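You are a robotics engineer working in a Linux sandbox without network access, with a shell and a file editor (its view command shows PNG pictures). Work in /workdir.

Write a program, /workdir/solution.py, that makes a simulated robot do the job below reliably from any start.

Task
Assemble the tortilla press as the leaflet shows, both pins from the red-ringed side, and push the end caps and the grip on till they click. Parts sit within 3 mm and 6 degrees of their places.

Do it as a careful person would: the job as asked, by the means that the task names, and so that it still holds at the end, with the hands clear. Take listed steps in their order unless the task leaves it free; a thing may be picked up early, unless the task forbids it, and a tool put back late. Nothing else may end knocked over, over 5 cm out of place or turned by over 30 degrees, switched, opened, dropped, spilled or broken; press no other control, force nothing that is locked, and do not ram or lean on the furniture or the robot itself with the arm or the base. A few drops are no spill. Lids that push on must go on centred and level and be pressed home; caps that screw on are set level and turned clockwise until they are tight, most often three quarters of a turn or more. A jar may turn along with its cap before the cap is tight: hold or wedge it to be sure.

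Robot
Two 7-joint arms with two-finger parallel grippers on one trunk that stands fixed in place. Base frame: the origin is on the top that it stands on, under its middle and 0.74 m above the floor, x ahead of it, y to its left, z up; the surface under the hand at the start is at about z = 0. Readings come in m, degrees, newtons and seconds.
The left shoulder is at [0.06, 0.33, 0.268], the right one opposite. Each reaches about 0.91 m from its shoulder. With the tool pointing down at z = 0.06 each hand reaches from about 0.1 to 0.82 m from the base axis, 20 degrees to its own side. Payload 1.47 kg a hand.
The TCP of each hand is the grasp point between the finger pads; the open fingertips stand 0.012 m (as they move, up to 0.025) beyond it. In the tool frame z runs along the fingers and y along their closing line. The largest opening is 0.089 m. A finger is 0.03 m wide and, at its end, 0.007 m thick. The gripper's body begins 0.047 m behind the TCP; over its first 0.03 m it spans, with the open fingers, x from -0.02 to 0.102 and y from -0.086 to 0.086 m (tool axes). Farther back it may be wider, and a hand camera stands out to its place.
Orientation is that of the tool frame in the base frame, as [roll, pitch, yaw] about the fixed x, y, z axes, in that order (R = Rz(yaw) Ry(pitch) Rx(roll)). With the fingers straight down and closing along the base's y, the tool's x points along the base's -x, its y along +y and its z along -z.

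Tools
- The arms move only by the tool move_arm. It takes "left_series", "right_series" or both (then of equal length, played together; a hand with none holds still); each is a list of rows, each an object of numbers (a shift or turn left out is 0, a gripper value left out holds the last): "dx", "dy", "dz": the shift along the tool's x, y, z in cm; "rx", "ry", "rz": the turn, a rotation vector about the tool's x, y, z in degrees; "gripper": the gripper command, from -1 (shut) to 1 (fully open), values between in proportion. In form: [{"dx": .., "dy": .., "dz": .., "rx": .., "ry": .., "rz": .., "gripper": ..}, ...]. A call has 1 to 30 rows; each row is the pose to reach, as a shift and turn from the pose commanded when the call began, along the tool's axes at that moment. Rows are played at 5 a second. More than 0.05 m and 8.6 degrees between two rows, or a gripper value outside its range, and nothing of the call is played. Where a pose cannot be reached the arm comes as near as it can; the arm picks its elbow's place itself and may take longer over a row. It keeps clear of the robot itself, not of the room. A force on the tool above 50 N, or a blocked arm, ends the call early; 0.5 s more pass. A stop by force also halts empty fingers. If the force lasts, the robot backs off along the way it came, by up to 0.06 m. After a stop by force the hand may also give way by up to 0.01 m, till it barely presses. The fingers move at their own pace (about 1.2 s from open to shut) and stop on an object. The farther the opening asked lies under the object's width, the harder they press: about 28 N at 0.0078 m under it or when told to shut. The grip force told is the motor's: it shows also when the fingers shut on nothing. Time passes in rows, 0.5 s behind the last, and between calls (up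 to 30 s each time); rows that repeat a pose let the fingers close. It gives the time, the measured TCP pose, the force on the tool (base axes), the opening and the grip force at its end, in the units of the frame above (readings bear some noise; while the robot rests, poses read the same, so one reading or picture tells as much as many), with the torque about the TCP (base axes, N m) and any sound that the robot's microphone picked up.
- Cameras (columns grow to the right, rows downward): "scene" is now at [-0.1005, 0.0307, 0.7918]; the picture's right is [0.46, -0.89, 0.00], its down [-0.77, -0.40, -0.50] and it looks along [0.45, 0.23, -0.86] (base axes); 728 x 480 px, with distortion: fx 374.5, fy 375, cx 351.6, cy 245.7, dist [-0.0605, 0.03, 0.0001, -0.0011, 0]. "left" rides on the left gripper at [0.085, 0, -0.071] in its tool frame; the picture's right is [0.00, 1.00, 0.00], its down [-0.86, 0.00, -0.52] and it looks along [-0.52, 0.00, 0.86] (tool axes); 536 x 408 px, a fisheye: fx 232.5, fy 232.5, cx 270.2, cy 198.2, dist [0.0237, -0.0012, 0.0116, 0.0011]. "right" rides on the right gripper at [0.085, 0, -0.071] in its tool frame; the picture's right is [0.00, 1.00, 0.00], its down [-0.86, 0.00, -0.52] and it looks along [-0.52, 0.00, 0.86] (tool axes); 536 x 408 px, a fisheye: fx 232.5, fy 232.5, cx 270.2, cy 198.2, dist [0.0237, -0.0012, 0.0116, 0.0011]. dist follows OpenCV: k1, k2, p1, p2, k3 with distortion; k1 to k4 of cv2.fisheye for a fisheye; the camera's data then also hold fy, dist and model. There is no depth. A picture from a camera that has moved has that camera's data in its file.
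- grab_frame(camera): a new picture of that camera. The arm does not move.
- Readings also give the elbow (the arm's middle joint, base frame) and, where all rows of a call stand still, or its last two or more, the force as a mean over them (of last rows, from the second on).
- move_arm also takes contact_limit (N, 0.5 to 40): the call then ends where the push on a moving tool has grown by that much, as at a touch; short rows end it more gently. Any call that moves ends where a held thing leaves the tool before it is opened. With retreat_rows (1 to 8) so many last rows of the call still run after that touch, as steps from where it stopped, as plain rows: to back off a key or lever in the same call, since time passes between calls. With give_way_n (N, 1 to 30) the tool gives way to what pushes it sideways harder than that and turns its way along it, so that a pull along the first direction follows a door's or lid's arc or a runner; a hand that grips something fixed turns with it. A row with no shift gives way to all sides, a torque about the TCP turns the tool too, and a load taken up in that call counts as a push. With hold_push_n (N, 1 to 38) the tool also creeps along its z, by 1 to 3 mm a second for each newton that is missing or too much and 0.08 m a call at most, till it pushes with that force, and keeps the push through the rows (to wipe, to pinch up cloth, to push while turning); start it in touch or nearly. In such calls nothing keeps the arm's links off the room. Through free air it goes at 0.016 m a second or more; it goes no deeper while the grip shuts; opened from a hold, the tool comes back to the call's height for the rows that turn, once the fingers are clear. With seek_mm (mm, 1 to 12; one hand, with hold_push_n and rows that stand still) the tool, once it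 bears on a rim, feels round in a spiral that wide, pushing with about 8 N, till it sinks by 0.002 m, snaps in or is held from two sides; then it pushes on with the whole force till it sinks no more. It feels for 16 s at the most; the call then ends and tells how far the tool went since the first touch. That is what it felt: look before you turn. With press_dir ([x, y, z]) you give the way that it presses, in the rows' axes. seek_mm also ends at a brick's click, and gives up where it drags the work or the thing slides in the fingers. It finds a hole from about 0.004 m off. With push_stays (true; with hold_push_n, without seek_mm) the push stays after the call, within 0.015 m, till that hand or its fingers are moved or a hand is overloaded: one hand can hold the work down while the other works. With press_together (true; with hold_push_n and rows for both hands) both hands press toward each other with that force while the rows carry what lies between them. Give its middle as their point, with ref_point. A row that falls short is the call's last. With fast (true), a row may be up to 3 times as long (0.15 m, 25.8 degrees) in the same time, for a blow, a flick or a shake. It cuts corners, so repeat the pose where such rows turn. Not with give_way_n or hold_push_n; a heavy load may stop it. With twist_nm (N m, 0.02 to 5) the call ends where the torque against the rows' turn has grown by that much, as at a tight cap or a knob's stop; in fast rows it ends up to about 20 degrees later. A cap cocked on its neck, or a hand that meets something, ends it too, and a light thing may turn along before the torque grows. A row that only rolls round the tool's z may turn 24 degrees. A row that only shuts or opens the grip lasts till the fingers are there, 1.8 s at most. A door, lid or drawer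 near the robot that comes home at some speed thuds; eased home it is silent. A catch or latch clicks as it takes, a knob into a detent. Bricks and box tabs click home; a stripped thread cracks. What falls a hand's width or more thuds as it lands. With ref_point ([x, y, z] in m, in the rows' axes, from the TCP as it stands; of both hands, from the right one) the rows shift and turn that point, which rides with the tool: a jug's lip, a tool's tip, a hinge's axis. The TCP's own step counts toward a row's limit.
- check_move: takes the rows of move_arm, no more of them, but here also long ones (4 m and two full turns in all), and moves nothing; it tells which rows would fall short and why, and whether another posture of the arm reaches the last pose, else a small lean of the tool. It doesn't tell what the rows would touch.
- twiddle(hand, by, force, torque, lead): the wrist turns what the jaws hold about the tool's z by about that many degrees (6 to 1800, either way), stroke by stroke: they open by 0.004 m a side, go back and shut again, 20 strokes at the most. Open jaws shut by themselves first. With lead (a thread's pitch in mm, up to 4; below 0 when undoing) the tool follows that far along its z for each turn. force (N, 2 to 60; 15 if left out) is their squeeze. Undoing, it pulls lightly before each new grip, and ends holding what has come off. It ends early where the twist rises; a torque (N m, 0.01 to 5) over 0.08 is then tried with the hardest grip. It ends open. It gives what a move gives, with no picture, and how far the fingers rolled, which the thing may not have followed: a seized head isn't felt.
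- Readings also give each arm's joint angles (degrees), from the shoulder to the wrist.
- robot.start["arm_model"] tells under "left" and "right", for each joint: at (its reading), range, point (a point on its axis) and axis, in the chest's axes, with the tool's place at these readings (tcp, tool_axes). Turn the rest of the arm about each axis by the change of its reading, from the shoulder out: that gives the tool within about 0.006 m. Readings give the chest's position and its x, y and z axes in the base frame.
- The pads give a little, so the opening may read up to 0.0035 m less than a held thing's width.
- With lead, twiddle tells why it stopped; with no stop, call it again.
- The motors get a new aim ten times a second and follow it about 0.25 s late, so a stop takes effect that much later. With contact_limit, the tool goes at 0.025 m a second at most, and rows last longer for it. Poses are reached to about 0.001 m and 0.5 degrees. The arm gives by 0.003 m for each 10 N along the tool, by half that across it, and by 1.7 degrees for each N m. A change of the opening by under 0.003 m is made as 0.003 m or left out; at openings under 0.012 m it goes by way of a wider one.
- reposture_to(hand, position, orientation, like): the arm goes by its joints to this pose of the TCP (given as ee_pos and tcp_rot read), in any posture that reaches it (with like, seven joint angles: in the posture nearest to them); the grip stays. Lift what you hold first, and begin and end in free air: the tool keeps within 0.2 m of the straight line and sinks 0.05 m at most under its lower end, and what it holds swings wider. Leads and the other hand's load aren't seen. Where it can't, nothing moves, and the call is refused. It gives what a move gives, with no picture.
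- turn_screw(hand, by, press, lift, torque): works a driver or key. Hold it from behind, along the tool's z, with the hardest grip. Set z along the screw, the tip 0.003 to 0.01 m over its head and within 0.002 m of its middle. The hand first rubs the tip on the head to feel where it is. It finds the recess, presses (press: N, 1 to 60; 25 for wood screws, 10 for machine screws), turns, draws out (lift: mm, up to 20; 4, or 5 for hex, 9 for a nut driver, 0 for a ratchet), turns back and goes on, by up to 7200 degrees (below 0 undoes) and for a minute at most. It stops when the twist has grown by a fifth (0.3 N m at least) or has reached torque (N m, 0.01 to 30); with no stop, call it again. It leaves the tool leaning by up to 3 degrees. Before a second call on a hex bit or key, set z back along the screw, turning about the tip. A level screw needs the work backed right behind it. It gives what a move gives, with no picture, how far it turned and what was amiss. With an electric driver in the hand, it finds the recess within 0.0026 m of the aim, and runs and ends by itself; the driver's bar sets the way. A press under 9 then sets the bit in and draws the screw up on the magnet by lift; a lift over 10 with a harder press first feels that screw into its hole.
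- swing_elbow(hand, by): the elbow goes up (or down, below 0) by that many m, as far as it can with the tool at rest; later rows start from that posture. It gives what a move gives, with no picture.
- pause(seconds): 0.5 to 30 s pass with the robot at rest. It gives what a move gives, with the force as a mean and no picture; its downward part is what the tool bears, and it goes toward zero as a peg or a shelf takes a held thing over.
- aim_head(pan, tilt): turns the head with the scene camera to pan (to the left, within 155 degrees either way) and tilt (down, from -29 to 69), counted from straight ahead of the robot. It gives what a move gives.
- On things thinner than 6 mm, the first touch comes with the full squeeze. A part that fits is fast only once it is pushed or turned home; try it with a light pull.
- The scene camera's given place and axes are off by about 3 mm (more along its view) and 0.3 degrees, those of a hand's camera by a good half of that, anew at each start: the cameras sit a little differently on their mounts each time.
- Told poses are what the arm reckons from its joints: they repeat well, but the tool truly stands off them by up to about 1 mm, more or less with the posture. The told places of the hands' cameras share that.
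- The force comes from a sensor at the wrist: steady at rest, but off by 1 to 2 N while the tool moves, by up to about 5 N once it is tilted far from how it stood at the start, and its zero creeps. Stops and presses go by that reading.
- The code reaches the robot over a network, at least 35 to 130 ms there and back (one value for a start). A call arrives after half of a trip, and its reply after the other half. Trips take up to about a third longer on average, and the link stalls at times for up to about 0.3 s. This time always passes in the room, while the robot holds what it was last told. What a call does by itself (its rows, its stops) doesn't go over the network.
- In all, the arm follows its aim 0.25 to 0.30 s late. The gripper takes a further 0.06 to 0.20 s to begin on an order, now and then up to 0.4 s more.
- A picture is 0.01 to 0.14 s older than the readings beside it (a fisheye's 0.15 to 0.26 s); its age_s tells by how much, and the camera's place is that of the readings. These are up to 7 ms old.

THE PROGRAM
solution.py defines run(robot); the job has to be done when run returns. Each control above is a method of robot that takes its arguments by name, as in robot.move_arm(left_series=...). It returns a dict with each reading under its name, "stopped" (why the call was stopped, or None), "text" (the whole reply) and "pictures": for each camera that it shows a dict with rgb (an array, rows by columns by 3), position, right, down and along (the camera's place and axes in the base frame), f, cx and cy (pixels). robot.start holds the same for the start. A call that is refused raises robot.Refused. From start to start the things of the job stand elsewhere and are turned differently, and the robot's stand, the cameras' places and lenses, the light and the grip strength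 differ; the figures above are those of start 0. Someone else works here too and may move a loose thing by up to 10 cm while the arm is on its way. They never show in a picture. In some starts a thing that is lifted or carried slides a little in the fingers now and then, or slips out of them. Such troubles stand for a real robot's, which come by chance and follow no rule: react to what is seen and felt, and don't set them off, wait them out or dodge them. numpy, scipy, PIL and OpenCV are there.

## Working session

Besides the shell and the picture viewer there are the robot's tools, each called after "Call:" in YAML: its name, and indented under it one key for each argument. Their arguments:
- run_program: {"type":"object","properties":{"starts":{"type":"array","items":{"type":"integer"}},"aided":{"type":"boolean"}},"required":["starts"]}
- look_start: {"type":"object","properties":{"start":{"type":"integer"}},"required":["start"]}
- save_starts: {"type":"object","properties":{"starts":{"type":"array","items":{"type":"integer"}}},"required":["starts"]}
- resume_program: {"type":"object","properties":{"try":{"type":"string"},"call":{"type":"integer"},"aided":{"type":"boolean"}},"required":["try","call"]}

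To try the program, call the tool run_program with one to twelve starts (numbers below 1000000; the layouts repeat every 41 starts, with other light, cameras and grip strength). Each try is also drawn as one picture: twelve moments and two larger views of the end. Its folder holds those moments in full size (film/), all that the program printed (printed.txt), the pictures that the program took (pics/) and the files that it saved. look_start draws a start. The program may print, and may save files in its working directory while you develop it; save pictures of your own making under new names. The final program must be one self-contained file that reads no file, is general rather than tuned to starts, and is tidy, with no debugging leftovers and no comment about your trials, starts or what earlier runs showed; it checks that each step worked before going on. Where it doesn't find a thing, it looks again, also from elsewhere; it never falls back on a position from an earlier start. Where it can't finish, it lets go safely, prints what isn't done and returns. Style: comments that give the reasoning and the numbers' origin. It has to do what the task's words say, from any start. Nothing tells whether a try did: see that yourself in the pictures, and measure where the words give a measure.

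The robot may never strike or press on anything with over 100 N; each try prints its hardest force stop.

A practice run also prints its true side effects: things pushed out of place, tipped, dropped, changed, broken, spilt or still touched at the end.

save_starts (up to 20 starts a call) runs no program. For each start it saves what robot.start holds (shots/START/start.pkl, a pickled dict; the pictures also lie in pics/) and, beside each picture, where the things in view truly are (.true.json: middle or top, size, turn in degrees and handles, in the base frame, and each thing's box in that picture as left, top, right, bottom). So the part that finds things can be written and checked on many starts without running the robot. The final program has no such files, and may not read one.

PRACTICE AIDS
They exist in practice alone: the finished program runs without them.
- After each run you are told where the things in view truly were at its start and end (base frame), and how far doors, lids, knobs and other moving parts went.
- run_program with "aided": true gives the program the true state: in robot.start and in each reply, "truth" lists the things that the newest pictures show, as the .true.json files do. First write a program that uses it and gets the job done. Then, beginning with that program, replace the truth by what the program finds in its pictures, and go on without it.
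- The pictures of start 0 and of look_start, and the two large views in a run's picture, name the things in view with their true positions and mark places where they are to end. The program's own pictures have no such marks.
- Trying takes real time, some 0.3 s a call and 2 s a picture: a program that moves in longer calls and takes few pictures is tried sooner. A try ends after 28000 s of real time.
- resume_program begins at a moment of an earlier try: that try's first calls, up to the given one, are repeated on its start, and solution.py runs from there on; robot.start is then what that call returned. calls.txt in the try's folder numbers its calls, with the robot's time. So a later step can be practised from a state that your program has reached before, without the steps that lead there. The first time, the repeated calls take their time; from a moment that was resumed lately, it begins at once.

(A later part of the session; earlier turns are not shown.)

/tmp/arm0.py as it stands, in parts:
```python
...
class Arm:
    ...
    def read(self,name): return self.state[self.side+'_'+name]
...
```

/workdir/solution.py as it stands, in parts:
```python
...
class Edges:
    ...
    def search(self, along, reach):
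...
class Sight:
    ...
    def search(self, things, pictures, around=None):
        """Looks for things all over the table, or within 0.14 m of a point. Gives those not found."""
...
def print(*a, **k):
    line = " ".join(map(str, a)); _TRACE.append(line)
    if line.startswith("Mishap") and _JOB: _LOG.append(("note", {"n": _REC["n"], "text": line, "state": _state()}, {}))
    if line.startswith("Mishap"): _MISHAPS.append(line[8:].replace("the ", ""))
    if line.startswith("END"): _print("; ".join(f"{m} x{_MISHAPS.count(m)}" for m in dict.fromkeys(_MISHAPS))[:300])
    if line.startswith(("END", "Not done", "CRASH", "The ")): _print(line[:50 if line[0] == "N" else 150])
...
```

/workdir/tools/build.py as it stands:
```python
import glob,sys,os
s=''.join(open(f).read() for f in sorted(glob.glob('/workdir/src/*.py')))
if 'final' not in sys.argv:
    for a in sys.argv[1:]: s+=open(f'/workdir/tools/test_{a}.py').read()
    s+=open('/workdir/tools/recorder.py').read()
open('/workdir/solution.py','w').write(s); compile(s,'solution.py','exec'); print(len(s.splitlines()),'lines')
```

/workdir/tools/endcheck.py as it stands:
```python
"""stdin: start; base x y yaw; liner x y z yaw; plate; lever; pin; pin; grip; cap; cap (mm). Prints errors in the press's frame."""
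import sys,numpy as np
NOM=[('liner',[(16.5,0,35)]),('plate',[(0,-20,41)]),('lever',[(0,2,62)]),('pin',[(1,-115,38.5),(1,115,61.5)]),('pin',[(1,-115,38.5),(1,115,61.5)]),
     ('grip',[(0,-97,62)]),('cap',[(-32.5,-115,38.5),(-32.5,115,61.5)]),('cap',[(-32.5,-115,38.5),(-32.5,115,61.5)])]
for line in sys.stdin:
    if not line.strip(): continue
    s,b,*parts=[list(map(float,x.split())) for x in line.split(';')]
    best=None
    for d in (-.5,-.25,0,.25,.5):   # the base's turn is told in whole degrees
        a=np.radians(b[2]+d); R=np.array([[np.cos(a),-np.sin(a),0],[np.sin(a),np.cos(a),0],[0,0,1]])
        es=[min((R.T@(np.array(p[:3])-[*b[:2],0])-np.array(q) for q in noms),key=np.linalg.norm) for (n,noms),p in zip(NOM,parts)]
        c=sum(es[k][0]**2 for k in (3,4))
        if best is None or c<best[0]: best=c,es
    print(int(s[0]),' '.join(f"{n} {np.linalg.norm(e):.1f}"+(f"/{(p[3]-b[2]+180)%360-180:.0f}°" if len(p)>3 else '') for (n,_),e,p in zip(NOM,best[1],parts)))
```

View /tmp/show.png

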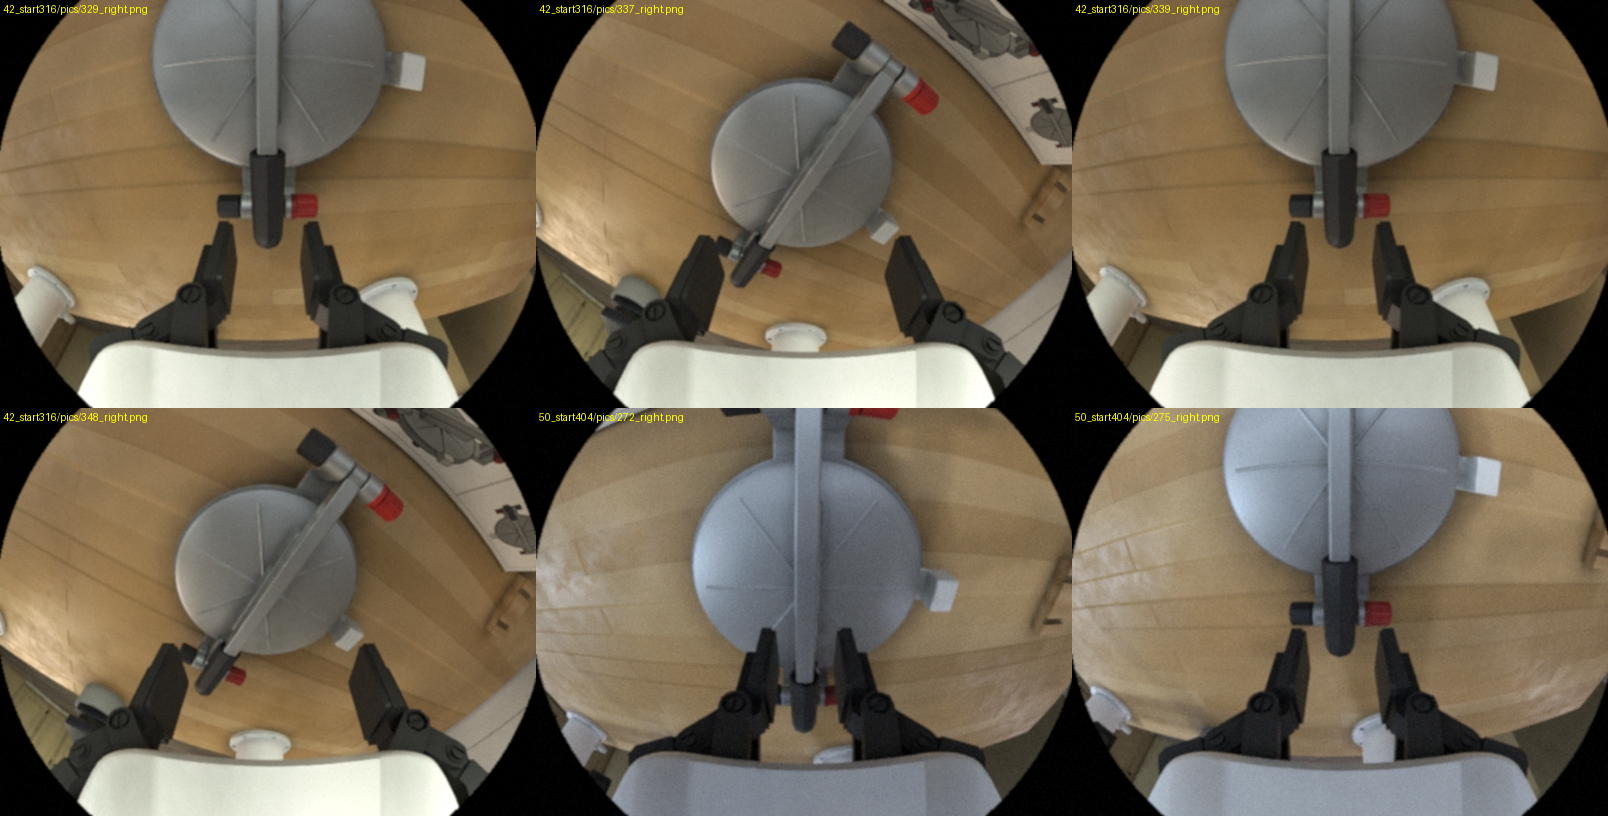

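```bash
cd /workdir; python3 tools/endcheck.py <<'E'
401; 388 -158 -94; 386 -173 35 -94; 368 -157 41 -94; 390 -158 62 -94; 503 -167 62; 273 -151 38; 291 -151 62 -94; 505 -134 62; 275 -117 38
402; 316 92 -85; 317 77 35 -85; 296 90 41 -85; 317 93 62 -85; 431 101 61; 202 81 38; 218 84 62 -85; 428 134 61; 199 115 38
403; 396 -155 -89; 396 -171 35 -90; 376 -156 41 -89; 398 -155 62 -89; 511 -155 62; 281 -158 39; 299 -157 62 -89; 511 -122 62; 281 -125 39
404; 439 -269 -93; 438 -285 35 -93; 419 -268 41 -93; 441 -269 62 -93; 324 -265 38; 554 -277 62; 342 -263 62 -93; 556 -243 62; 326 -231 38
405; 377 -275 -90; 377 -291 35 -89; 357 -276 41 -90; 379 -275 62 -90; 262 -277 38; 493 -276 62; 280 -276 62 -90; 492 -243 62; 262 -243 38
406; 392 -131 -85; 392 -148 35 -86; 372 -133 41 -85; 394 -131 62 -85; 277 -142 38; 507 -124 62; 295 -138 62 -85; 275 -108 38; 505 -90 62
409; 329 -62 91; 329 -46 35 90; 349 -62 41 90; 327 -62 62 91; 444 -59 38; 214 -62 62; 426 -61 62 91; 214 -95 62; 444 -93 38
410; 358 252 -89; 358 237 35 -89; 338 251 41 -89; 359 252 62 -88; 243 248 38; 473 253 61; 260 249 62 -88; 242 281 38; 472 287 61
411; 350 -148 -44; 361 -160 35 -44; 336 -163 41 -44; 350 -147 62 -44; 271 -232 38; 431 -67 62; 282 -219 62 -44; 247 -209 38; 406 -43 62
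400; 339 -113 -83; 341 -131 35 -83; 320 -115 41 -84; 341 -113 62 -83; 454 -102 62; 225 -127 38; 243 -124 62 -83; 221 -93 38; 221 -93 38
407; 342 128 -94; 340 112 35 -94; 321 129 41 -94; 343 127 62 -94; 227 135 39; 456 117 61; 244 134 62 -94; 229 168 39; 229 168 39
408; 289 179 -59; 297 165 35 -59; 272 168 41 -60; 290 179 62 -59; 191 118 38; 191 118 38; 205 128 62 -59; 371 265 61; 174 147 38
E
for s in 400 407 408; do grep -c snap runs/050_start$s/trace.txt; done
python3 tools/build.py final; awk 'length>120{print FILENAME": "FNR}' solution.py; python3 - <<'E'
import ast,re,collections
src=open('/workdir/solution.py').read(); t=ast.parse(src)
names=collections.Counter(re.findall(r'[A-Za-z_]\w*',src))
defs=[n.name for n in ast.walk(t) if isinstance(n,(ast.FunctionDef,ast.ClassDef))]+[x.id for n in ast.walk(t) if isinstance(n,ast.Assign) for y in n.targets for x in ast.walk(y) if isinstance(x,ast.Name)]
print('once only:',[d for d in set(defs) if names[d]==1])
print([l for l in src.splitlines() if re.search(r'open\(|print\(|pickle|trial|start \d|earlier run',l)])
E
```

```text
401 liner 1.7/0° plate 0.4/0° lever 0.1/0° pin 0.6 pin 0.5 grip 0.3/0° cap 0.6 cap 0.9
402 liner 1.5/0° plate 0.3/0° lever 1.3/0° pin 0.6 pin 0.7 grip 1.4/0° cap 0.7 cap 0.9
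403 liner 0.5/-1° plate 0.7/0° lever 0.0/0° pin 0.7 pin 0.7 grip 0.7/0° cap 1.2 cap 1.2
404 liner 0.5/0° plate 0.1/0° lever 0.1/0° pin 1.1 pin 1.1 grip 0.9/0° cap 0.8 cap 0.7
405 liner 0.5/1° plate 0.9/0° lever 0.0/0° pin 0.7 pin 1.2 grip 0.6/0° cap 1.1 cap 0.5
406 liner 1.4/-1° plate 0.4/0° lever 0.2/0° pin 1.2 pin 1.2 grip 0.7/0° cap 0.7 cap 1.1
409 liner 0.5/-1° plate 0.3/-1° lever 0.0/0° pin 0.7 pin 0.7 grip 0.3/0° cap 1.2 cap 0.7
410 liner 1.5/0° plate 0.6/0° lever 1.0/1° pin 0.7 pin 0.7 grip 1.4/1° cap 1.1 cap 0.6
411 liner 1.0/0° plate 0.6/0° lever 1.5/0° pin 0.8 pin 1.2 grip 1.4/0° cap 1.0 cap 0.8
400 liner 1.6/0° plate 0.9/-1° lever 0.2/0° pin 1.3 pin 0.5 grip 0.4/0° cap 0.9 cap 0.9
407 liner 0.8/0° plate 1.2/0° lever 1.3/0° pin 1.2 pin 1.2 grip 2.1/0° cap 1.8 cap 1.8
408 liner 0.6/0° plate 0.6/-1° lever 1.3/0° pin 0.7 pin 0.7 grip 1.3/0° cap 2.1 cap 0.6
3
3
3
2372 lines
once only: ['run']
['    def footprint(self, shape, T, size, tone=None):', '            inside = self.footprint(shape, turn("z", yaw) @ pose(-middle), size, "red" if channel == RED else None)', '                print("Mishap:", mishap)', '                print("Not done:", ", ".join(task[0] for task in tasks[k:]))', '        print("Done: the press is assembled.")']
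```

```bash
cd /workdir; cat src/d_camera.py src/e_search.py
```

```text
# ----------------------------------------------------------------------------
# Pictures, and fitting a shape's edges to them
# ----------------------------------------------------------------------------

class Picture:
    def __init__(self, data, frame=None):
        self.rgb = np.ascontiguousarray(data["rgb"])
        self.height, self.width = self.rgb.shape[:2]
        self.fisheye = data["model"] == "fisheye"
        self.focal = np.array([data["f"], data["fy"]], float)
        self.centre = np.array([data["cx"], data["cy"]], float)
        self.dist = np.array(data["dist"], float)
        axes = Rotation.from_matrix(np.array([data[k] for k in ("right", "down", "along")], float).T).as_matrix()
        self.frame = pose(data["position"], axes) if frame is None else frame
        self.blind = np.zeros((self.height, self.width), bool)
        # Brightness and two colour differences. The latter count double: grey metal and
        # wood are often equally bright, and shadows have no colour edge.
        mix = np.array([[0.33, 0.34, 0.33], [1.0, 0.0, -1.0], [0.6, -1.2, 0.6]], np.float32)
        self.tones = cv2.GaussianBlur(self.rgb.astype(np.float32) @ mix.T, (0, 0), 0.6)
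        if self.fisheye:
            rows, columns = np.ogrid[:self.height, :self.width]
            self.blind |= np.hypot(columns - self.centre[0], rows - self.centre[1]) > 260

    def colours(self):
        """Per pixel, from 0 to 1: not wood, red, black. The wood itself serves as the white card:
        its yellowness lies about 0.5 above that of all the parts, whatever the light."""
        r, g, b = cv2.split(cv2.GaussianBlur(self.rgb.astype(np.float32), (0, 0), 0.7) + 4)
        yellow, red, light = np.log((r + g) / (2 * b)), np.log(r / g), (r + g + b) / 3
        wood = (yellow > 0.36) & (red < 0.5) & (light > 35) & ~self.blind
        if not wood.any():
            wood = ~self.blind
        red = np.clip((red - np.median(red[wood]) - 0.2) / 0.3, 0, 1)
        grey = np.clip((np.median(yellow[wood]) - 0.15 - yellow) / 0.2, 0, 1)
        dark = np.clip((0.62 - light / np.median(light[wood])) / 0.2, 0, 1)
        return cv2.merge([np.maximum(grey, red), red, dark * np.minimum(2 * grey, 1) * (1 - red)])

    def outline(self, points):
        """The outline (pixels) of the convex body that the points span. The lens bends its straight edges."""
        points = apply(inv(self.frame), points)
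        front, back = points[points[:, 2] > MM][:, None], points[points[:, 2] <= MM]
        if not len(front):
            return None
        cuts = front + (back - front) * (front[..., 2:] - MM) / (front[..., 2:] - back[:, 2:])
        points = np.vstack([front[:, 0], cuts.reshape(-1, 3)])
        hull = cv2.convexHull((points[:, :2] / points[:, 2:]).astype(np.float32), returnPoints=False)
        corners = unit(points[hull.ravel()])
        rays = np.linspace(corners, np.roll(corners, -1, 0), 12, axis=1).reshape(-1, 3)
        return np.round(self.project(apply(self.frame, rays))).astype(np.int32)

    def covered(self, bodies, margin=2):
        """The blind pixels, and those that convex bodies (each given by points) cover."""
        mask = np.zeros((self.height, self.width), np.uint8)
        for outline in map(self.outline, bodies):
            if outline is not None:
                cv2.fillPoly(mask, [outline], 1)
        return self.blind | (cv2.dilate(mask, np.ones((2 * margin + 1,) * 2, np.uint8)) > 0)

    def cover(self, bodies):
        self.blind = self.covered(bodies)

    def cover_balls(self, middles, radii):
        eye, rims = self.frame[:3, 3], []
        angles = np.linspace(0, 2 * np.pi, 16, endpoint=False)[:, None]
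        for middle, radius in zip(middles, radii):
            ray = unit(middle - eye)
            spread = np.arcsin(min(radius / np.linalg.norm(middle - eye), 0.8))
            if np.arccos(ray @ self.frame[:3, 2]) - spread < 1.15:
                u = unit(np.cross(ray, self.frame[:3, 0] + 0.37 * self.frame[:3, 1]))
                rims.append(eye + ray + np.tan(spread) * (np.cos(angles) * u + np.sin(angles) * np.cross(ray, u)))
        self.cover(rims)

    def project(self, points):
        x, y, z = np.moveaxis((points - self.frame[:3, 3]) @ self.frame[:3, :3], -1, 0)
        k = self.dist
        if self.fisheye:
            r = np.maximum(np.hypot(x, y), 1e-12)
            t = np.minimum(np.arctan2(r, z), 1.6)
            t2 = t * t
            s = t * (1 + t2 * (k[0] + t2 * (k[1] + t2 * (k[2] + t2 * k[3])))) / r
            return np.stack([x * s, y * s], -1) * self.focal + self.centre
        z = np.maximum(z, 0.3 * np.hypot(x, y) + 1e-9)
        x, y = x / z, y / z
        r2 = x * x + y * y
        s = 1 + r2 * (k[0] + r2 * (k[1] + r2 * k[4]))
        return np.stack([x * s + 2 * k[2] * x * y + k[3] * (r2 + 2 * x * x),
                         y * s + k[2] * (r2 + 2 * y * y) + 2 * k[3] * x * y], -1) * self.focal + self.centre

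    def density(self, points, normal):
        """About how many pixels the picture has for a square millimetre of a face at each point."""
        rays = self.frame[:3, 3] - points
        return (self.focal[0] * MM) ** 2 * np.maximum(rays @ normal, 0) / np.linalg.norm(rays, axis=-1) ** 3

    def shows(self, pixels, blind=None, border=3):
        blind = self.blind if blind is None else blind
        u, v = np.round(np.moveaxis(pixels, -1, 0)).astype(int)
        inside = (u >= border) & (v >= border) & (u < self.width - border) & (v < self.height - border)
        return inside & ~blind[np.clip(v, 0, self.height - 1), np.clip(u, 0, self.width - 1)]

    @staticmethod
    def sample(image, pixels):
        grid = pixels.reshape(len(pixels), -1, 2).astype(np.float32)
        values = cv2.remap(image, grid, None, cv2.INTER_LINEAR, borderMode=cv2.BORDER_REPLICATE)
        return values.reshape(pixels.shape[:-1] + image.shape[2:])


class Edges:
    """The edges of a shape at pose T @ offset that show in a picture, with the picture's edges near each."""

    def __init__(self, picture, shape, T, reach, screens=(), offset=np.eye(4)):
        self.picture = picture
        eye, T = picture.frame[:3, 3], T @ offset
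        index, outline = shape.edges_from(apply(inv(T), eye))
        points = apply(T, shape.points[index])
        pixels = picture.project(points)
        along = picture.project(points + 1e-4 * shape.tangents[index] @ T[:3, :3].T) - pixels
        keep = picture.shows(pixels)
        for other, place in screens:
            keep &= ~other.hides(apply(inv(place), eye), apply(inv(place), points), skin=-0.6 * MM)
        self.index, self.pixels, along = index[keep], pixels[keep], along[keep]
        self.points = apply(offset, shape.points[self.index])
        # A sample counts by the picture length it stands for, up to 3 pixels.
        span = np.linalg.norm(along, axis=1) / 1e-4 * shape.length[self.index]
        self.weight = np.minimum(span / 3, 1) * np.where(outline[keep], 1.0, 0.6) * shape.trust[self.index]
        along = unit(along)
        self.normals = np.stack([-along[:, 1], along[:, 0]], 1)
        self.offsets = self.strength = np.zeros((len(self.index), 1))
        if len(self.index):
            self.search(along, reach)

    def search(self, along, reach):
        steps = np.arange(-2 * reach - 2, 2 * reach + 3) * 0.5
        grid = (self.pixels[:, None, None] + steps[None, :, None, None] * self.normals[:, None, None]
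                + np.array([-1.0, 0.0, 1.0])[None, None, :, None] * along[:, None, None])
        profile = self.picture.sample(self.picture.tones, grid).mean(2)
        slope = np.linalg.norm(profile[:, 2:] - profile[:, :-2], axis=2)
        slope /= 20 + 0.8 * profile[:, 1:-1, 0].mean(1, keepdims=True)
        a, b, c = slope[:, :-2], slope[:, 1:-1], slope[:, 2:]
        peaks = np.where((b > a) & (b >= c), b, 0)
        places = steps[2:-2] + 0.25 * (c - a) / np.maximum(2 * b - a - c, 1e-9) * (peaks > 0)
        best = np.argsort(-peaks, axis=1)[:, :4]
        self.offsets = np.take_along_axis(places, best, 1)
        # Grain and the seams of the wood stay under 2 % a pixel; 12 % is a clear edge.
        self.strength = np.clip((np.take_along_axis(peaks, best, 1) - 0.02) / 0.10, 0, 1.5)

    def miss(self, T):
        return np.sum((self.picture.project(apply(T, self.points)) - self.pixels) * self.normals, 1)

    def pull(self, T, blur):
        """Per sample: how far (pixels) the nearby edges pull, how surely, and how well one matches."""
        away = self.offsets - self.miss(T)[:, None]
        match = self.strength * np.exp(-0.5 * (away / blur) ** 2)
        total = match.sum(1)
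        return np.sum(match * away, 1) / np.maximum(total, 1e-9), self.weight * total / (total + 0.15), total


class Fit:
    """The pose near T at which a shape's edges match the pictures best.

    spread tells how far the pose may be off along and about the axes of the pivot (mm, degrees; 0 holds it),
    reach how far to look for edges (pixels). Screens (shape, pose) hide edges; riders (shape, offset) move
    along and count too. score is the share of the expected edges that were found, count their amount."""

    def __init__(self, shape, T, pictures, spread, reach=8, screens=(), pivot=None, riders=()):
        self.shape, pivot = shape, level(T) if pivot is None else pivot
        spread = np.array(spread, float) * ([MM] * 3 + [np.pi / 180] * 3)
        basis, held, bodies = np.diag(spread)[:, spread > 0], inv(pivot) @ T, [(shape, np.eye(4)), *riders]

        def place(x):
            return pivot @ pose(basis[:3] @ x, from_rotvec(basis[3:] @ x)) @ held

        def edges_near(T, reach):
            return [Edges(picture, own, T, reach, [*screens, *((s, T @ o) for s, o in bodies if o is not at)], at)
                    for picture in pictures for own, at in bodies]

        x = np.zeros(basis.shape[1])
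        for blur in [b for b in (8, 5, 3, 2) if b <= reach / 2] + [1.2, 0.7]:
            seen = edges_near(T, int(max(3, 2.2 * blur)))
            for _ in range(4):
                normal, push, nudged = np.eye(len(x)), -x, [place(x + d) for d in 1e-3 * np.eye(len(x))]
                for edges in seen:
                    away, weight, _ = edges.pull(T, blur)
                    here = edges.miss(T)
                    slope = np.stack([edges.miss(other) - here for other in nudged], 1) / 1e-3
                    # Neighbouring samples err alike, so each counts as if it were 2 pixels off.
                    weighted = slope.T * weight / max(blur, 2.0) ** 2
                    normal, push = normal + weighted @ slope, push + weighted @ away
                x = x + np.linalg.solve(normal, push)
                T = place(x)
        self.pose, seen = T, edges_near(T, 3)
        self.count = sum(e.weight.sum() for e in seen)
        self.score = sum(e.weight @ np.minimum(e.pull(T, 0.9)[2], 1) for e in seen) / max(self.count, 1e-9)

    def evidence(self):
        """The amount of matching edges beyond the 30 % that chance gives."""
        return (self.score - 0.3) * self.count


# ----------------------------------------------------------------------------
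# Searching: the pictures are laid onto the table and compared with each thing's footprint
# ----------------------------------------------------------------------------

NOT_WOOD, RED, BLACK = range(3)


class Plan:
    """What the pictures show of a level plane, seen from above. `frame` is its middle."""

    def __init__(self, pictures, frame, half, cell=3 * MM, screens=()):
        self.frame, self.cell = frame, cell
        x, y = np.meshgrid(*(np.arange(-int(h / cell), int(h / cell) + 1) * cell for h in half))
        self.points = apply(frame, np.stack([x, y, 0 * x], -1))
        total, weights = np.zeros(x.shape + (3,), np.float32), np.zeros(x.shape, np.float32)
        bodies = [apply(T, solid.corners) for shape, T in screens for solid in shape.solids]
        for picture in pictures:
            pixels = picture.project(self.points)
            # The picture that has the most pixels for a spot decides it almost alone.
            weight = picture.density(self.points, UP) ** 3 * picture.shows(pixels, picture.covered(bodies))
            total += weight[..., None] * picture.sample(picture.colours, pixels)
            weights += weight
        self.seen, self.density = weights > 0, np.cbrt(weights)
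        self.colours = total / np.maximum(weights, 1e-30)[..., None]

    def footprint(self, shape, T, size, tone=None):
        """The cells that a shape at T covers, in a square round the plan's origin."""
        mask = np.zeros((2 * size + 1,) * 2, np.uint8)
        for solid in shape.solids:
            if tone in (None, solid.tone):
                corners = apply(T, solid.corners)[:, :2] / self.cell + size
                cv2.fillConvexPoly(mask, cv2.convexHull(np.round(16 * corners).astype(np.int32)), 1, shift=4)
        return mask

    def matches(self, shape, middle, channel, allowed, count, step):
        """The likeliest places of a shape's middle: where its colour fills its footprint and not the fringe
        around it. Gives (score, x, y, yaws), with the better yaws first."""
        size = int(np.linalg.norm(shape.corners - middle, axis=1).max() / self.cell) + 6
        yaws, scores = np.arange(0, 360, step), []
        for yaw in yaws:
            inside = self.footprint(shape, turn("z", yaw) @ pose(-middle), size, "red" if channel == RED else None)
            fringe = cv2.dilate(inside, np.ones((9, 9), np.uint8)) - cv2.dilate(inside, np.ones((3, 3), np.uint8))
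            kernel = (inside / inside.sum() - fringe / fringe.sum()).astype(np.float32)
            scores.append(cv2.filter2D(self.colours[..., channel], -1, kernel, borderType=cv2.BORDER_CONSTANT))
        scores = np.array(scores)
        best, found = np.where(allowed, scores.max(0), -1), []
        for _ in range(count):
            row, column = np.unravel_index(best.argmax(), best.shape)
            by_yaw = scores[:, row, column]
            peaks = np.flatnonzero((by_yaw >= np.roll(by_yaw, 1)) & (by_yaw >= np.roll(by_yaw, -1)))
            found.append((float(best[row, column]), *self.points[row, column, :2],
                          yaws[peaks[np.argsort(-by_yaw[peaks])]] + yaw_of(self.frame)))
            apart = max(0.02, 0.5 * (shape.high - shape.low)[:2].min())
            best[np.linalg.norm(self.points - self.points[row, column], axis=-1) < apart] = -1
        return found


class Table:
    """The top, 1.3 m by 0.85 m. The floor may be brownish too, so it is found by the step in colour
    from the 24 mm just inside its edges to the 24 mm just outside."""

    def __init__(self, pictures):
        def summed(image, grown):
            size = 2 * (np.round(self.half / plan.cell).astype(int) + grown)
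            return cv2.boxFilter(image, -1, tuple(size.tolist()), normalize=False, borderType=cv2.BORDER_CONSTANT)

        self.half, plan = np.array([0.65, 0.425]), Plan(pictures, shift(0.3, 0, 0), (1.2, 1.2), 6 * MM)
        wood = (0.5 - plan.colours[..., NOT_WOOD]) * plan.seen
        middle, most = len(wood) // 2, -np.inf
        for angle in range(180):
            turned = cv2.warpAffine(wood, cv2.getRotationMatrix2D((middle, middle), angle, 1), wood.shape)
            score = 2 * summed(turned, 0) - summed(turned, -4) - summed(turned, 4)
            if score.max() > most:
                most, (row, column) = score.max(), np.unravel_index(score.argmax(), score.shape)
                offset = (np.array([column, row]) - middle - 0.5) * plan.cell
                self.frame = plan.frame @ turn("z", angle) @ shift(*offset)

    def inside(self, points):
        """How far the points are from the nearest edge (below 0 beyond it)."""
        return np.min(self.half - np.abs(apply(inv(self.frame), points)[..., :2]), -1)

    def face(self, leaflet):
        """Turns the frame's y to the wall, which is behind the leaflet."""
        quarters = round(wrap(yaw_of(leaflet) - yaw_of(self.frame)) / 90)
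        self.frame, self.half = self.frame @ turn("z", 90 * quarters), np.roll(self.half, quarters)

    def from_wall(self, points):
        """A window's frame stands out 13 mm over the edge, which is only known to about 15 mm."""
        return self.half[1] - 0.028 - apply(inv(self.frame), points)[..., 1]


def find_leaflet(pictures, table):
    """Its lower edge is the only long straight border of the wood inside the table."""
    plan = Plan(pictures, table.frame, table.half, 5 * MM)
    strip, fits = Shape([box((-210, 210), (-25, 25), (0, 1), "white")], (), 500), []
    for score, x, y, yaws in plan.matches(strip, 0 * UP, NOT_WOOD, table.inside(plan.points) > 0.09, 4, 3):
        for yaw in (yaws[0], yaws[0] + 180):
            T = flat(x, y, yaw) @ shift(0, 0.069, 0)
            if T[:2, 1] @ (x, y) > 0:
                fits.append(Fit(LEAFLET, T, pictures, (20, 20, 0, 0, 0, 5), 16))
                fits[-1].score *= score
    return max(fits, key=lambda fit: fit.score)
```

```bash
cd /workdir; cp solution.py exp/final_v4.py; md5sum solution.py
```

```text
56f7d702b44018aa98e5d29b6f544990  solution.py
```

Call:
run_program:
  starts: [412,413,414,415,416,417,418,419,420,421,422,423]

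```text
start 412: the program ran to its end; ended at 399 s after 248 calls; force stops 0; side effects: none; picture: runs/051_start412/film.png
truly, at the start (base frame, m): tortilla press base middle [0.376, -0.168, 0.036], turned -89.0 degrees; press liner middle [0.369, -0.363, 0.011], turned 177.0 degrees; pressing plate middle [0.434, 0.072, 0.013], turned -98.0 degrees; press lever middle [0.506, 0.208, 0.008], turned -92.0 degrees; press pin middle [0.425, -0.505, 0.02], turned -34.0 degrees; press pin middle [0.473, -0.538, 0.02], turned 146.0 degrees; lever grip middle [0.322, 0.216, 0.011], turned -75.0 degrees; end cap middle [0.205, -0.358, 0.01], turned -59.0 degrees; end cap middle [0.221, -0.502, 0.01], turned -80.0 degrees; stove front left knob middle [0.186, -0.885, 0.117], turned to 180.0 degrees (shut 180.0, open 0.0); leaflet middle [0.664, -0.151, 0.133], turned -91.0 degrees; pin rest middle [0.453, -0.516, 0.011], turned -124.0 degrees
truly, at the end (base frame, m): tortilla press base middle [0.38, -0.168, 0.036], turned -89.0 degrees; press liner middle [0.379, -0.184, 0.035], turned -89.0 degrees; pressing plate middle [0.359, -0.168, 0.041], turned -89.0 degrees; press lever middle [0.382, -0.168, 0.062], turned -89.0 degrees; press pin middle [0.495, -0.168, 0.062], turned -2.0 degrees; press pin middle [0.265, -0.171, 0.039], turned -179.0 degrees; lever grip middle [0.283, -0.169, 0.062], turned -89.0 degrees; end cap middle [0.264, -0.137, 0.039], turned 0.0 degrees; end cap middle [0.495, -0.134, 0.062], turned -4.0 degrees; pin rest middle [0.453, -0.516, 0.011], turned -124.0 degrees; leaflet middle [0.664, -0.151, 0.133], turned -91.0 degrees
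truly, parts that move: stove front left knob turns from 180 (shut) to 0 (open) degrees: 180 at the start, 180 to 180 on the way, 180 at the end
Done: the press is assembled.

start 413: the program ran to its end; ended at 538 s after 304 calls; force stops 0; side effects: none; picture: runs/051_start413/film.png
truly, at the start (base frame, m): tortilla press base middle [0.308, -0.265, 0.036], turned -91.0 degrees; press liner middle [0.306, -0.454, 0.011], turned 180.0 degrees; pressing plate middle [0.245, -0.045, 0.013], turned 78.0 degrees; press lever middle [0.244, 0.103, 0.008], turned -82.0 degrees; press pin middle [0.321, -0.622, 0.02], turned 12.0 degrees; press pin middle [0.379, -0.61, 0.02], turned -168.0 degrees; lever grip middle [0.387, 0.162, 0.011], turned -98.0 degrees; end cap middle [0.171, -0.605, 0.01], turned -88.0 degrees; end cap middle [0.112, -0.623, 0.01], turned -107.0 degrees; leaflet middle [0.566, -0.113, 0.133], turned -90.0 degrees; stove front left knob middle [0.086, -0.985, 0.117], turned to 180.0 degrees (shut 180.0, open 0.0); pin rest middle [0.349, -0.61, 0.011], turned -78.0 degrees
truly, at the end (base frame, m): tortilla press base middle [0.31, -0.107, 0.036], turned -91.0 degrees; press liner middle [0.309, -0.124, 0.035], turned -90.0 degrees; pressing plate middle [0.29, -0.107, 0.041], turned -91.0 degrees; press lever middle [0.312, -0.107, 0.062], turned -91.0 degrees; press pin middle [0.425, -0.111, 0.062], turned -3.0 degrees; press pin middle [0.195, -0.106, 0.038], turned 179.0 degrees; lever grip middle [0.213, -0.105, 0.062], turned -91.0 degrees; end cap middle [0.195, -0.073, 0.038], turned 179.0 degrees; end cap middle [0.426, -0.077, 0.062], turned -175.0 degrees; leaflet middle [0.566, -0.113, 0.133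], turned -90.0 degrees; pin rest middle [0.349, -0.609, 0.011], turned -79.0 degrees
truly, parts that move: stove front left knob turns from 180 (shut) to 0 (open) degrees: 180 at the start, 180 to 180 on the way, 180 at the end
Mishap: the liner slipped out of the fingers
Done: the press is assembled.

start 414: the program ran to its end; ended at 512 s after 299 calls; force stops 0; side effects: none; picture: runs/051_start414/film.png
truly, at the start (base frame, m): tortilla press base middle [0.269, 0.233, 0.036], turned -88.0 degrees; press liner middle [0.289, 0.04, 0.011], turned -180.0 degrees; pressing plate middle [0.235, 0.46, 0.013], turned -79.0 degrees; press lever middle [0.331, 0.606, 0.008], turned -95.0 degrees; press pin middle [0.326, -0.155, 0.02], turned 3.0 degrees; press pin middle [0.384, -0.152, 0.02], turned -177.0 degrees; lever grip middle [0.292, 0.709, 0.011], turned -107.0 degrees; end cap middle [0.294, -0.083, 0.01], turned -111.0 degrees; end cap middle [0.23, -0.15, 0.01], turned -91.0 degrees; leaflet middle [0.555, 0.183, 0.133], turned -88.0 degrees; pin rest middle [0.355, -0.147, 0.011], turned -87.0 degrees
truly, at the end (base frame, m): tortilla press base middle [0.27, 0.157, 0.036], turned -60.0 degrees; press liner middle [0.277, 0.143, 0.035], turned -60.0 degrees; pressing plate middle [0.253, 0.146, 0.041], turned -60.0 degrees; press lever middle [0.27, 0.157, 0.062], turned -60.0 degrees; press pin middle [0.37, 0.213, 0.062], turned 29.0 degrees; press pin middle [0.171, 0.097, 0.039], turned -150.0 degrees; lever grip middle [0.185, 0.107, 0.062], turned -60.0 degrees; end cap middle [0.353, 0.242, 0.062], turned -144.0 degrees; end cap middle [0.154, 0.126, 0.039], turned 30.0 degrees; pin rest middle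 [0.354, -0.147, 0.011], turned -87.0 degrees; leaflet middle [0.555, 0.183, 0.133], turned -88.0 degrees
truly, parts that move: stove front left knob turns from 180 (shut) to 0 (open) degrees: 180 at the start, 180 to 180 on the way, 180 at the end
Done: the press is assembled.

start 415: the program ran to its end; ended at 681 s after 426 calls; force stops 0; side effects: none; picture: runs/051_start415/film.png
truly, at the start (base frame, m): tortilla press base middle [0.385, -0.253, 0.036], turned -91.0 degrees; press liner middle [0.406, -0.452, 0.011], turned -180.0 degrees; pressing plate middle [0.357, -0.057, 0.013], turned 90.0 degrees; press lever middle [0.336, 0.068, 0.008], turned -86.0 degrees; press pin middle [0.381, -0.653, 0.02], turned -22.0 degrees; press pin middle [0.435, -0.674, 0.02], turned 159.0 degrees; lever grip middle [0.498, 0.175, 0.011], turned -126.0 degrees; end cap middle [0.192, -0.489, 0.01], turned -80.0 degrees; end cap middle [0.242, -0.606, 0.01], turned -90.0 degrees; leaflet middle [0.639, -0.151, 0.133], turned -90.0 degrees; stove front left knob middle [0.186, -0.985, 0.117], turned to 180.0 degrees (shut 180.0, open 0.0)
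truly, at the end (base frame, m): tortilla press base middle [0.392, -0.252, 0.036], turned -89.0 degrees; press liner middle [0.391, -0.267, 0.035], turned -89.0 degrees; pressing plate middle [0.371, -0.253, 0.041], turned -90.0 degrees; press lever middle [0.393, -0.252, 0.062], turned -89.0 degrees; press pin middle [0.507, -0.252, 0.062], turned 1.0 degrees; press pin middle [0.277, -0.255, 0.038], turned -179.0 degrees; lever grip middle [0.294, -0.253, 0.062], turned -89.0 degrees; end cap middle [0.506, -0.218, 0.062], turned 1.0 degrees; end cap middle [0.276, -0.221, 0.038], turned -179.0 degrees; leaflet middle [0.639, -0.151, 0.133], turned -90.0 degrees
truly, parts that move: stove front left knob turns from 180 (shut) to 0 (open) degrees: 180 at the start, 180 to 180 on the way, 180 at the end
Mishap: the cap didn't go onto the pin
Done: the press is assembled.

start 416: the program ran to its end; ended at 531 s after 313 calls; force stops 0; side effects: none; picture: runs/051_start416/film.png
truly, at the start (base frame, m): tortilla press base middle [0.276, -0.256, 0.036], turned -89.0 degrees; press liner middle [0.263, -0.457, 0.011], turned 175.0 degrees; pressing plate middle [0.208, -0.042, 0.013], turned 180.0 degrees; press lever middle [0.302, 0.101, 0.008], turned -93.0 degrees; press pin middle [0.318, -0.599, 0.02], turned -5.0 degrees; press pin middle [0.377, -0.604, 0.02], turned 175.0 degrees; lever grip middle [0.396, 0.185, 0.011], turned -64.0 degrees; end cap middle [0.235, -0.576, 0.01], turned -85.0 degrees; end cap middle [0.088, -0.576, 0.01], turned -122.0 degrees; leaflet middle [0.553, -0.217, 0.133], turned -96.0 degrees; stove front left knob middle [0.086, -0.985, 0.117], turned to 180.0 degrees (shut 180.0, open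 0.0)
truly, at the end (base frame, m): tortilla press base middle [0.318, -0.098, 0.036], turned -88.0 degrees; press liner middle [0.318, -0.115, 0.035], turned -88.0 degrees; pressing plate middle [0.298, -0.099, 0.041], turned -88.0 degrees; press lever middle [0.32, -0.098, 0.062], turned -88.0 degrees; press pin middle [0.203, -0.103, 0.039], turned 2.0 degrees; press pin middle [0.434, -0.096, 0.062], turned -177.0 degrees; lever grip middle [0.222, -0.101, 0.062], turned -88.0 degrees; end cap middle [0.202, -0.069, 0.039], turned -178.0 degrees; end cap middle [0.433, -0.063, 0.062], turned -173.0 degrees; leaflet middle [0.553, -0.217, 0.133], turned -96.0 degrees
truly, parts that move: stove front left knob turns from 180 (shut) to 0 (open) degrees: 180 at the start, 180 to 180 on the way, 180 at the end
Done: the press is assembled.

start 417: the program ran to its end; ended at 516 s after 292 calls; force stops 0; side effects: none; picture: runs/051_start417/film.png
truly, at the start (base frame, m): tortilla press base middle [0.296, 0.242, 0.036], turned -92.0 degrees; press liner middle [0.26, 0.046, 0.011], turned -179.0 degrees; pressing plate middle [0.346, 0.467, 0.013], turned -101.0 degrees; press lever middle [0.339, 0.609, 0.008], turned -94.0 degrees; press pin middle [0.326, -0.123, 0.02], turned -23.0 degrees; press pin middle [0.38, -0.146, 0.02], turned 157.0 degrees; lever grip middle [0.164, 0.553, 0.011], turned -103.0 degrees; end cap middle [0.11, -0.022, 0.01], turned -53.0 degrees; end cap middle [0.198, -0.13, 0.01], turned -54.0 degrees; leaflet middle [0.584, 0.25, 0.133], turned -90.0 degrees; pin rest middle [0.356, -0.128, 0.011], turned -113.0 degrees
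truly, at the end (base frame, m): tortilla press base middle [0.338, 0.123, 0.036], turned -93.0 degrees; press liner middle [0.337, 0.107, 0.035], turned -93.0 degrees; pressing plate middle [0.318, 0.125, 0.041], turned -93.0 degrees; press lever middle [0.34, 0.123, 0.062], turned -93.0 degrees; press pin middle [0.223, 0.128, 0.038], turned -3.0 degrees; press pin middle [0.453, 0.115, 0.061], turned 177.0 degrees; lever grip middle [0.241, 0.129, 0.062], turned -93.0 degrees; end cap middle [0.225, 0.162, 0.038], turned -3.0 degrees; pin rest middle [0.356, -0.129, 0.011], turned -114.0 degrees; leaflet middle [0.584, 0.25, 0.133], turned -90.0 degrees
Done: the press is assembled.

start 418: the program ran to its end; ended at 440 s after 265 calls; force stops 0; side effects: none; picture: runs/051_start418/film.png
truly, at the start (base frame, m): tortilla press base middle [0.404, -0.164, 0.036], turned -94.0 degrees; press liner middle [0.325, -0.366, 0.011], turned 177.0 degrees; pressing plate middle [0.431, 0.057, 0.013], turned -79.0 degrees; press lever middle [0.306, 0.213, 0.008], turned -97.0 degrees; press pin middle [0.465, -0.552, 0.02], turned 8.0 degrees; press pin middle [0.523, -0.544, 0.02], turned -172.0 degrees; lever grip middle [0.398, 0.275, 0.011], turned -67.0 degrees; end cap middle [0.185, -0.436, 0.01], turned -72.0 degrees; end cap middle [0.38, -0.568, 0.01], turned -110.0 degrees; stove front left knob middle [0.186, -0.885, 0.117], turned to 180.0 degrees (shut 180.0, open 0.0); leaflet middle [0.67, -0.129, 0.133], turned -88.0 degrees
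truly, at the end (base frame, m): tortilla press base middle [0.408, -0.164, 0.036], turned -94.0 degrees; press liner middle [0.407, -0.179, 0.035], turned -94.0 degrees; pressing plate middle [0.388, -0.163, 0.041], turned -94.0 degrees; press lever middle [0.41, -0.164, 0.062], turned -94.0 degrees; press pin middle [0.523, -0.174, 0.061], turned -4.0 degrees; press pin middle [0.293, -0.157, 0.038], turned 176.0 degrees; lever grip middle [0.311, -0.157, 0.062], turned -94.0 degrees; end cap middle [0.296, -0.123, 0.038], turned -4.0 degrees; end cap middle [0.525, -0.14, 0.061], turned -4.0 degrees; leaflet middle [0.67, -0.129, 0.133], turned -88.0 degrees
truly, parts that move: stove front left knob turns from 180 (shut) to 0 (open) degrees: 180 at the start, 180 to 180 on the way, 180 at the end
Done: the press is assembled.

start 419: the program ran to its end; ended at 611 s after 373 calls; force stops 0; side effects: none; picture: runs/051_start419/film.png
truly, at the start (base frame, m): tortilla press base middle [0.278, -0.253, 0.036], turned -84.0 degrees; press liner middle [0.324, -0.471, 0.011], turned -180.0 degrees; pressing plate middle [0.189, -0.036, 0.013], turned -90.0 degrees; press lever middle [0.275, 0.12, 0.008], turned -93.0 degrees; press pin middle [0.399, -0.649, 0.02], turned 22.0 degrees; press pin middle [0.453, -0.627, 0.02], turned -158.0 degrees; lever grip middle [0.251, 0.183, 0.011], turned -59.0 degrees; end cap middle [0.173, -0.602, 0.01], turned -69.0 degrees; end cap middle [0.238, -0.659, 0.01], turned -103.0 degrees; leaflet middle [0.549, -0.241, 0.133], turned -94.0 degrees; pin rest middle [0.423, -0.632, 0.011], turned -68.0 degrees
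truly, at the end (base frame, m): tortilla press base middle [0.317, -0.098, 0.036], turned -95.0 degrees; press liner middle [0.315, -0.115, 0.035], turned -95.0 degrees; pressing plate middle [0.297, -0.096, 0.041], turned -96.0 degrees; press lever middle [0.317, -0.098, 0.062], turned -96.0 degrees; press pin middle [0.202, -0.089, 0.038], turned -5.0 degrees; press pin middle [0.431, -0.11, 0.062], turned 177.0 degrees; lever grip middle [0.219, -0.088, 0.062], turned -96.0 degrees; end cap middle [0.205, -0.055, 0.038], turned 175.0 degrees; end cap middle [0.434, -0.077, 0.062], turned -163.0 degrees; leaflet middle [0.549, -0.241, 0.133], turned -94.0 degrees
truly, parts that move: stove front left knob turns from 180 (shut) to 0 (open) degrees: 180 at the start, 180 to 180 on the way, 180 at the end
Done: the press is assembled.

start 420: the program ran to its end; ended at 495 s after 280 calls; force stops 0; side effects: none; picture: runs/051_start420/film.png
truly, at the start (base frame, m): tortilla press base middle [0.315, 0.247, 0.036], turned -89.0 degrees; press liner middle [0.327, 0.042, 0.011], turned 179.0 degrees; pressing plate middle [0.257, 0.474, 0.013], turned -91.0 degrees; press lever middle [0.332, 0.608, 0.008], turned -83.0 degrees; press pin middle [0.414, -0.124, 0.02], turned 1.0 degrees; press pin middle [0.472, -0.123, 0.02], turned -179.0 degrees; lever grip middle [0.366, 0.694, 0.011], turned -111.0 degrees; end cap middle [0.136, 0.06, 0.01], turned -108.0 degrees; end cap middle [0.285, -0.187, 0.01], turned -124.0 degrees; pin rest middle [0.443, -0.117, 0.011], turned -89.0 degrees; leaflet middle [0.573, 0.249, 0.133], turned -92.0 degrees
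truly, at the end (base frame, m): tortilla press base middle [0.322, 0.087, 0.036], turned -90.0 degrees; press liner middle [0.322, 0.071, 0.035], turned -90.0 degrees; pressing plate middle [0.302, 0.087, 0.041], turned -90.0 degrees; press lever middle [0.323, 0.087, 0.062], turned -90.0 degrees; press pin middle [0.207, 0.086, 0.038], turned 0.0 degrees; press pin middle [0.437, 0.085, 0.062], turned -178.0 degrees; lever grip middle [0.224, 0.087, 0.062], turned -90.0 degrees; end cap middle [0.437, 0.118, 0.062], turned -159.0 degrees; end cap middle [0.207, 0.12, 0.038], turned 180.0 degrees; pin rest middle [0.443, -0.117, 0.011], turned -90.0 degrees; leaflet middle [0.573, 0.249, 0.133], turned -92.0 degrees
truly, parts that move: stove front left knob turns from 180 (shut) to 0 (open) degrees: 180 at the start, 180 to 180 on the way, 180 at the end
Done: the press is assembled.

start 421: the program ran to its end; ended at 541 s after 330 calls; force stops 0; side effects: none; picture: runs/051_start421/film.png
truly, at the start (base frame, m): tortilla press base middle [0.285, 0.25, 0.036], turned -90.0 degrees; press liner middle [0.303, 0.054, 0.011], turned 174.0 degrees; pressing plate middle [0.323, 0.455, 0.013], turned 89.0 degrees; press lever middle [0.222, 0.586, 0.008], turned -84.0 degrees; press pin middle [0.388, -0.133, 0.02], turned -3.0 degrees; press pin middle [0.447, -0.136, 0.02], turned 177.0 degrees; lever grip middle [0.197, 0.661, 0.011], turned -95.0 degrees; end cap middle [0.21, -0.09, 0.01], turned -64.0 degrees; end cap middle [0.114, -0.063, 0.01], turned -69.0 degrees; leaflet middle [0.556, 0.321, 0.133], turned -94.0 degrees; pin rest middle [0.418, -0.128, 0.011], turned -93.0 degrees
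truly, at the end (base frame, m): tortilla press base middle [0.292, 0.132, 0.036], turned -76.0 degrees; press liner middle [0.295, 0.117, 0.035], turned -76.0 degrees; pressing plate middle [0.272, 0.126, 0.041], turned -76.0 degrees; press lever middle [0.294, 0.132, 0.062], turned -76.0 degrees; press pin middle [0.18, 0.103, 0.039], turned 14.0 degrees; press pin middle [0.404, 0.158, 0.062], turned -165.0 degrees; lever grip middle [0.198, 0.108, 0.062], turned -76.0 degrees; end cap middle [0.172, 0.136, 0.039], turned 14.0 degrees; end cap middle [0.396, 0.191, 0.062], turned -156.0 degrees; pin rest middle [0.419, -0.128, 0.011], turned -94.0 degrees
truly, parts that move: stove front left knob turns from 180 (shut) to 0 (open) degrees: 180 at the start, 180 to 180 on the way, 180 at the end
Mishap: the liner slipped out of the fingers
Done: the press is assembled.

start 422: the program ran to its end; ended at 927 s after 579 calls; force stops 0; side effects: none; picture: runs/051_start422/film.png
truly, at the start (base frame, m): tortilla press base middle [0.31, -0.214, 0.036], turned -91.0 degrees; press liner middle [0.326, -0.413, 0.011], turned -178.0 degrees; pressing plate middle [0.208, 0.007, 0.013], turned 180.0 degrees; press lever middle [0.448, 0.115, 0.008], turned -104.0 degrees; press pin middle [0.329, -0.596, 0.02], turned -25.0 degrees; press pin middle [0.383, -0.62, 0.02], turned 156.0 degrees; lever grip middle [0.215, 0.174, 0.011], turned -87.0 degrees; end cap middle [0.131, -0.414, 0.01], turned -81.0 degrees; end cap middle [0.245, -0.538, 0.01], turned -75.0 degrees; stove front left knob middle [0.136, -0.935, 0.117], turned to 180.0 degrees (shut 180.0, open 0.0); leaflet middle [0.561, -0.291, 0.133], turned -93.0 degrees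; pin rest middle [0.359, -0.602, 0.011], turned -114.0 degrees
truly, at the end (base frame, m): tortilla press base middle [0.315, -0.175, 0.036], turned -105.0 degrees; press liner middle [0.31, -0.192, 0.035], turned -105.0 degrees; pressing plate middle [0.296, -0.17, 0.041], turned -105.0 degrees; press lever middle [0.317, -0.175, 0.062], turned -105.0 degrees; press pin middle [0.426, -0.206, 0.062], turned -17.0 degrees; press pin middle [0.203, -0.147, 0.039], turned 165.0 degrees; lever grip middle [0.221, -0.149, 0.062], turned -105.0 degrees; end cap middle [0.435, -0.173, 0.062], turned -166.0 degrees; end cap middle [0.212, -0.115, 0.039], turned 166.0 degrees; leaflet middle [0.561, -0.291, 0.133], turned -93.0 degrees
truly, parts that move: stove front left knob turns from 180 (shut) to 0 (open) degrees: 180 at the start, 180 to 180 on the way, 180 at the end
Mishap: the lever slipped out of the fingers
Mishap: the lever slipped out of the fingers
Mishap: the cap didn't go onto the pin
Mishap: the plate doesn't stay straight
Done: the press is assembled.

start 423: the program ran to its end; ended at 495 s after 296 calls; force stops 0; side effects: none; picture: runs/051_start423/film.png
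truly, at the start (base frame, m): tortilla press base middle [0.265, 0.237, 0.036], turned -88.0 degrees; press liner middle [0.289, 0.04, 0.011], turned -180.0 degrees; pressing plate middle [0.269, 0.479, 0.013], turned -92.0 degrees; press lever middle [0.16, 0.608, 0.008], turned -93.0 degrees; press pin middle [0.35, -0.151, 0.02], turned 18.0 degrees; press pin middle [0.406, -0.133, 0.02], turned -162.0 degrees; lever grip middle [0.355, 0.61, 0.011], turned -98.0 degrees; end cap middle [0.196, -0.089, 0.01], turned -69.0 degrees; end cap middle [0.088, -0.088, 0.01], turned -123.0 degrees; leaflet middle [0.549, 0.261, 0.133], turned -93.0 degrees; pin rest middle [0.376, -0.136, 0.011], turned -72.0 degrees
truly, at the end (base frame, m): tortilla press base middle [0.268, 0.161, 0.036], turned -59.0 degrees; press liner middle [0.276, 0.147, 0.035], turned -58.0 degrees; pressing plate middle [0.25, 0.15, 0.041], turned -59.0 degrees; press lever middle [0.269, 0.16, 0.062], turned -59.0 degrees; press pin middle [0.367, 0.218, 0.062], turned 31.0 degrees; press pin middle [0.17, 0.1, 0.039], turned -149.0 degrees; lever grip middle [0.184, 0.11, 0.062], turned -59.0 degrees; end cap middle [0.153, 0.129, 0.039], turned -148.0 degrees; end cap middle [0.35, 0.247, 0.062], turned 29.0 degrees; pin rest middle [0.376, -0.136, 0.011], turned -72.0 degrees; leaflet middle [0.549, 0.261, 0.133], turned -93.0 degrees
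truly, parts that move: stove front left knob turns from 180 (shut) to 0 (open) degrees: 180 at the start, 180 to 180 on the way, 180 at the end
Done: the press is assembled.
```

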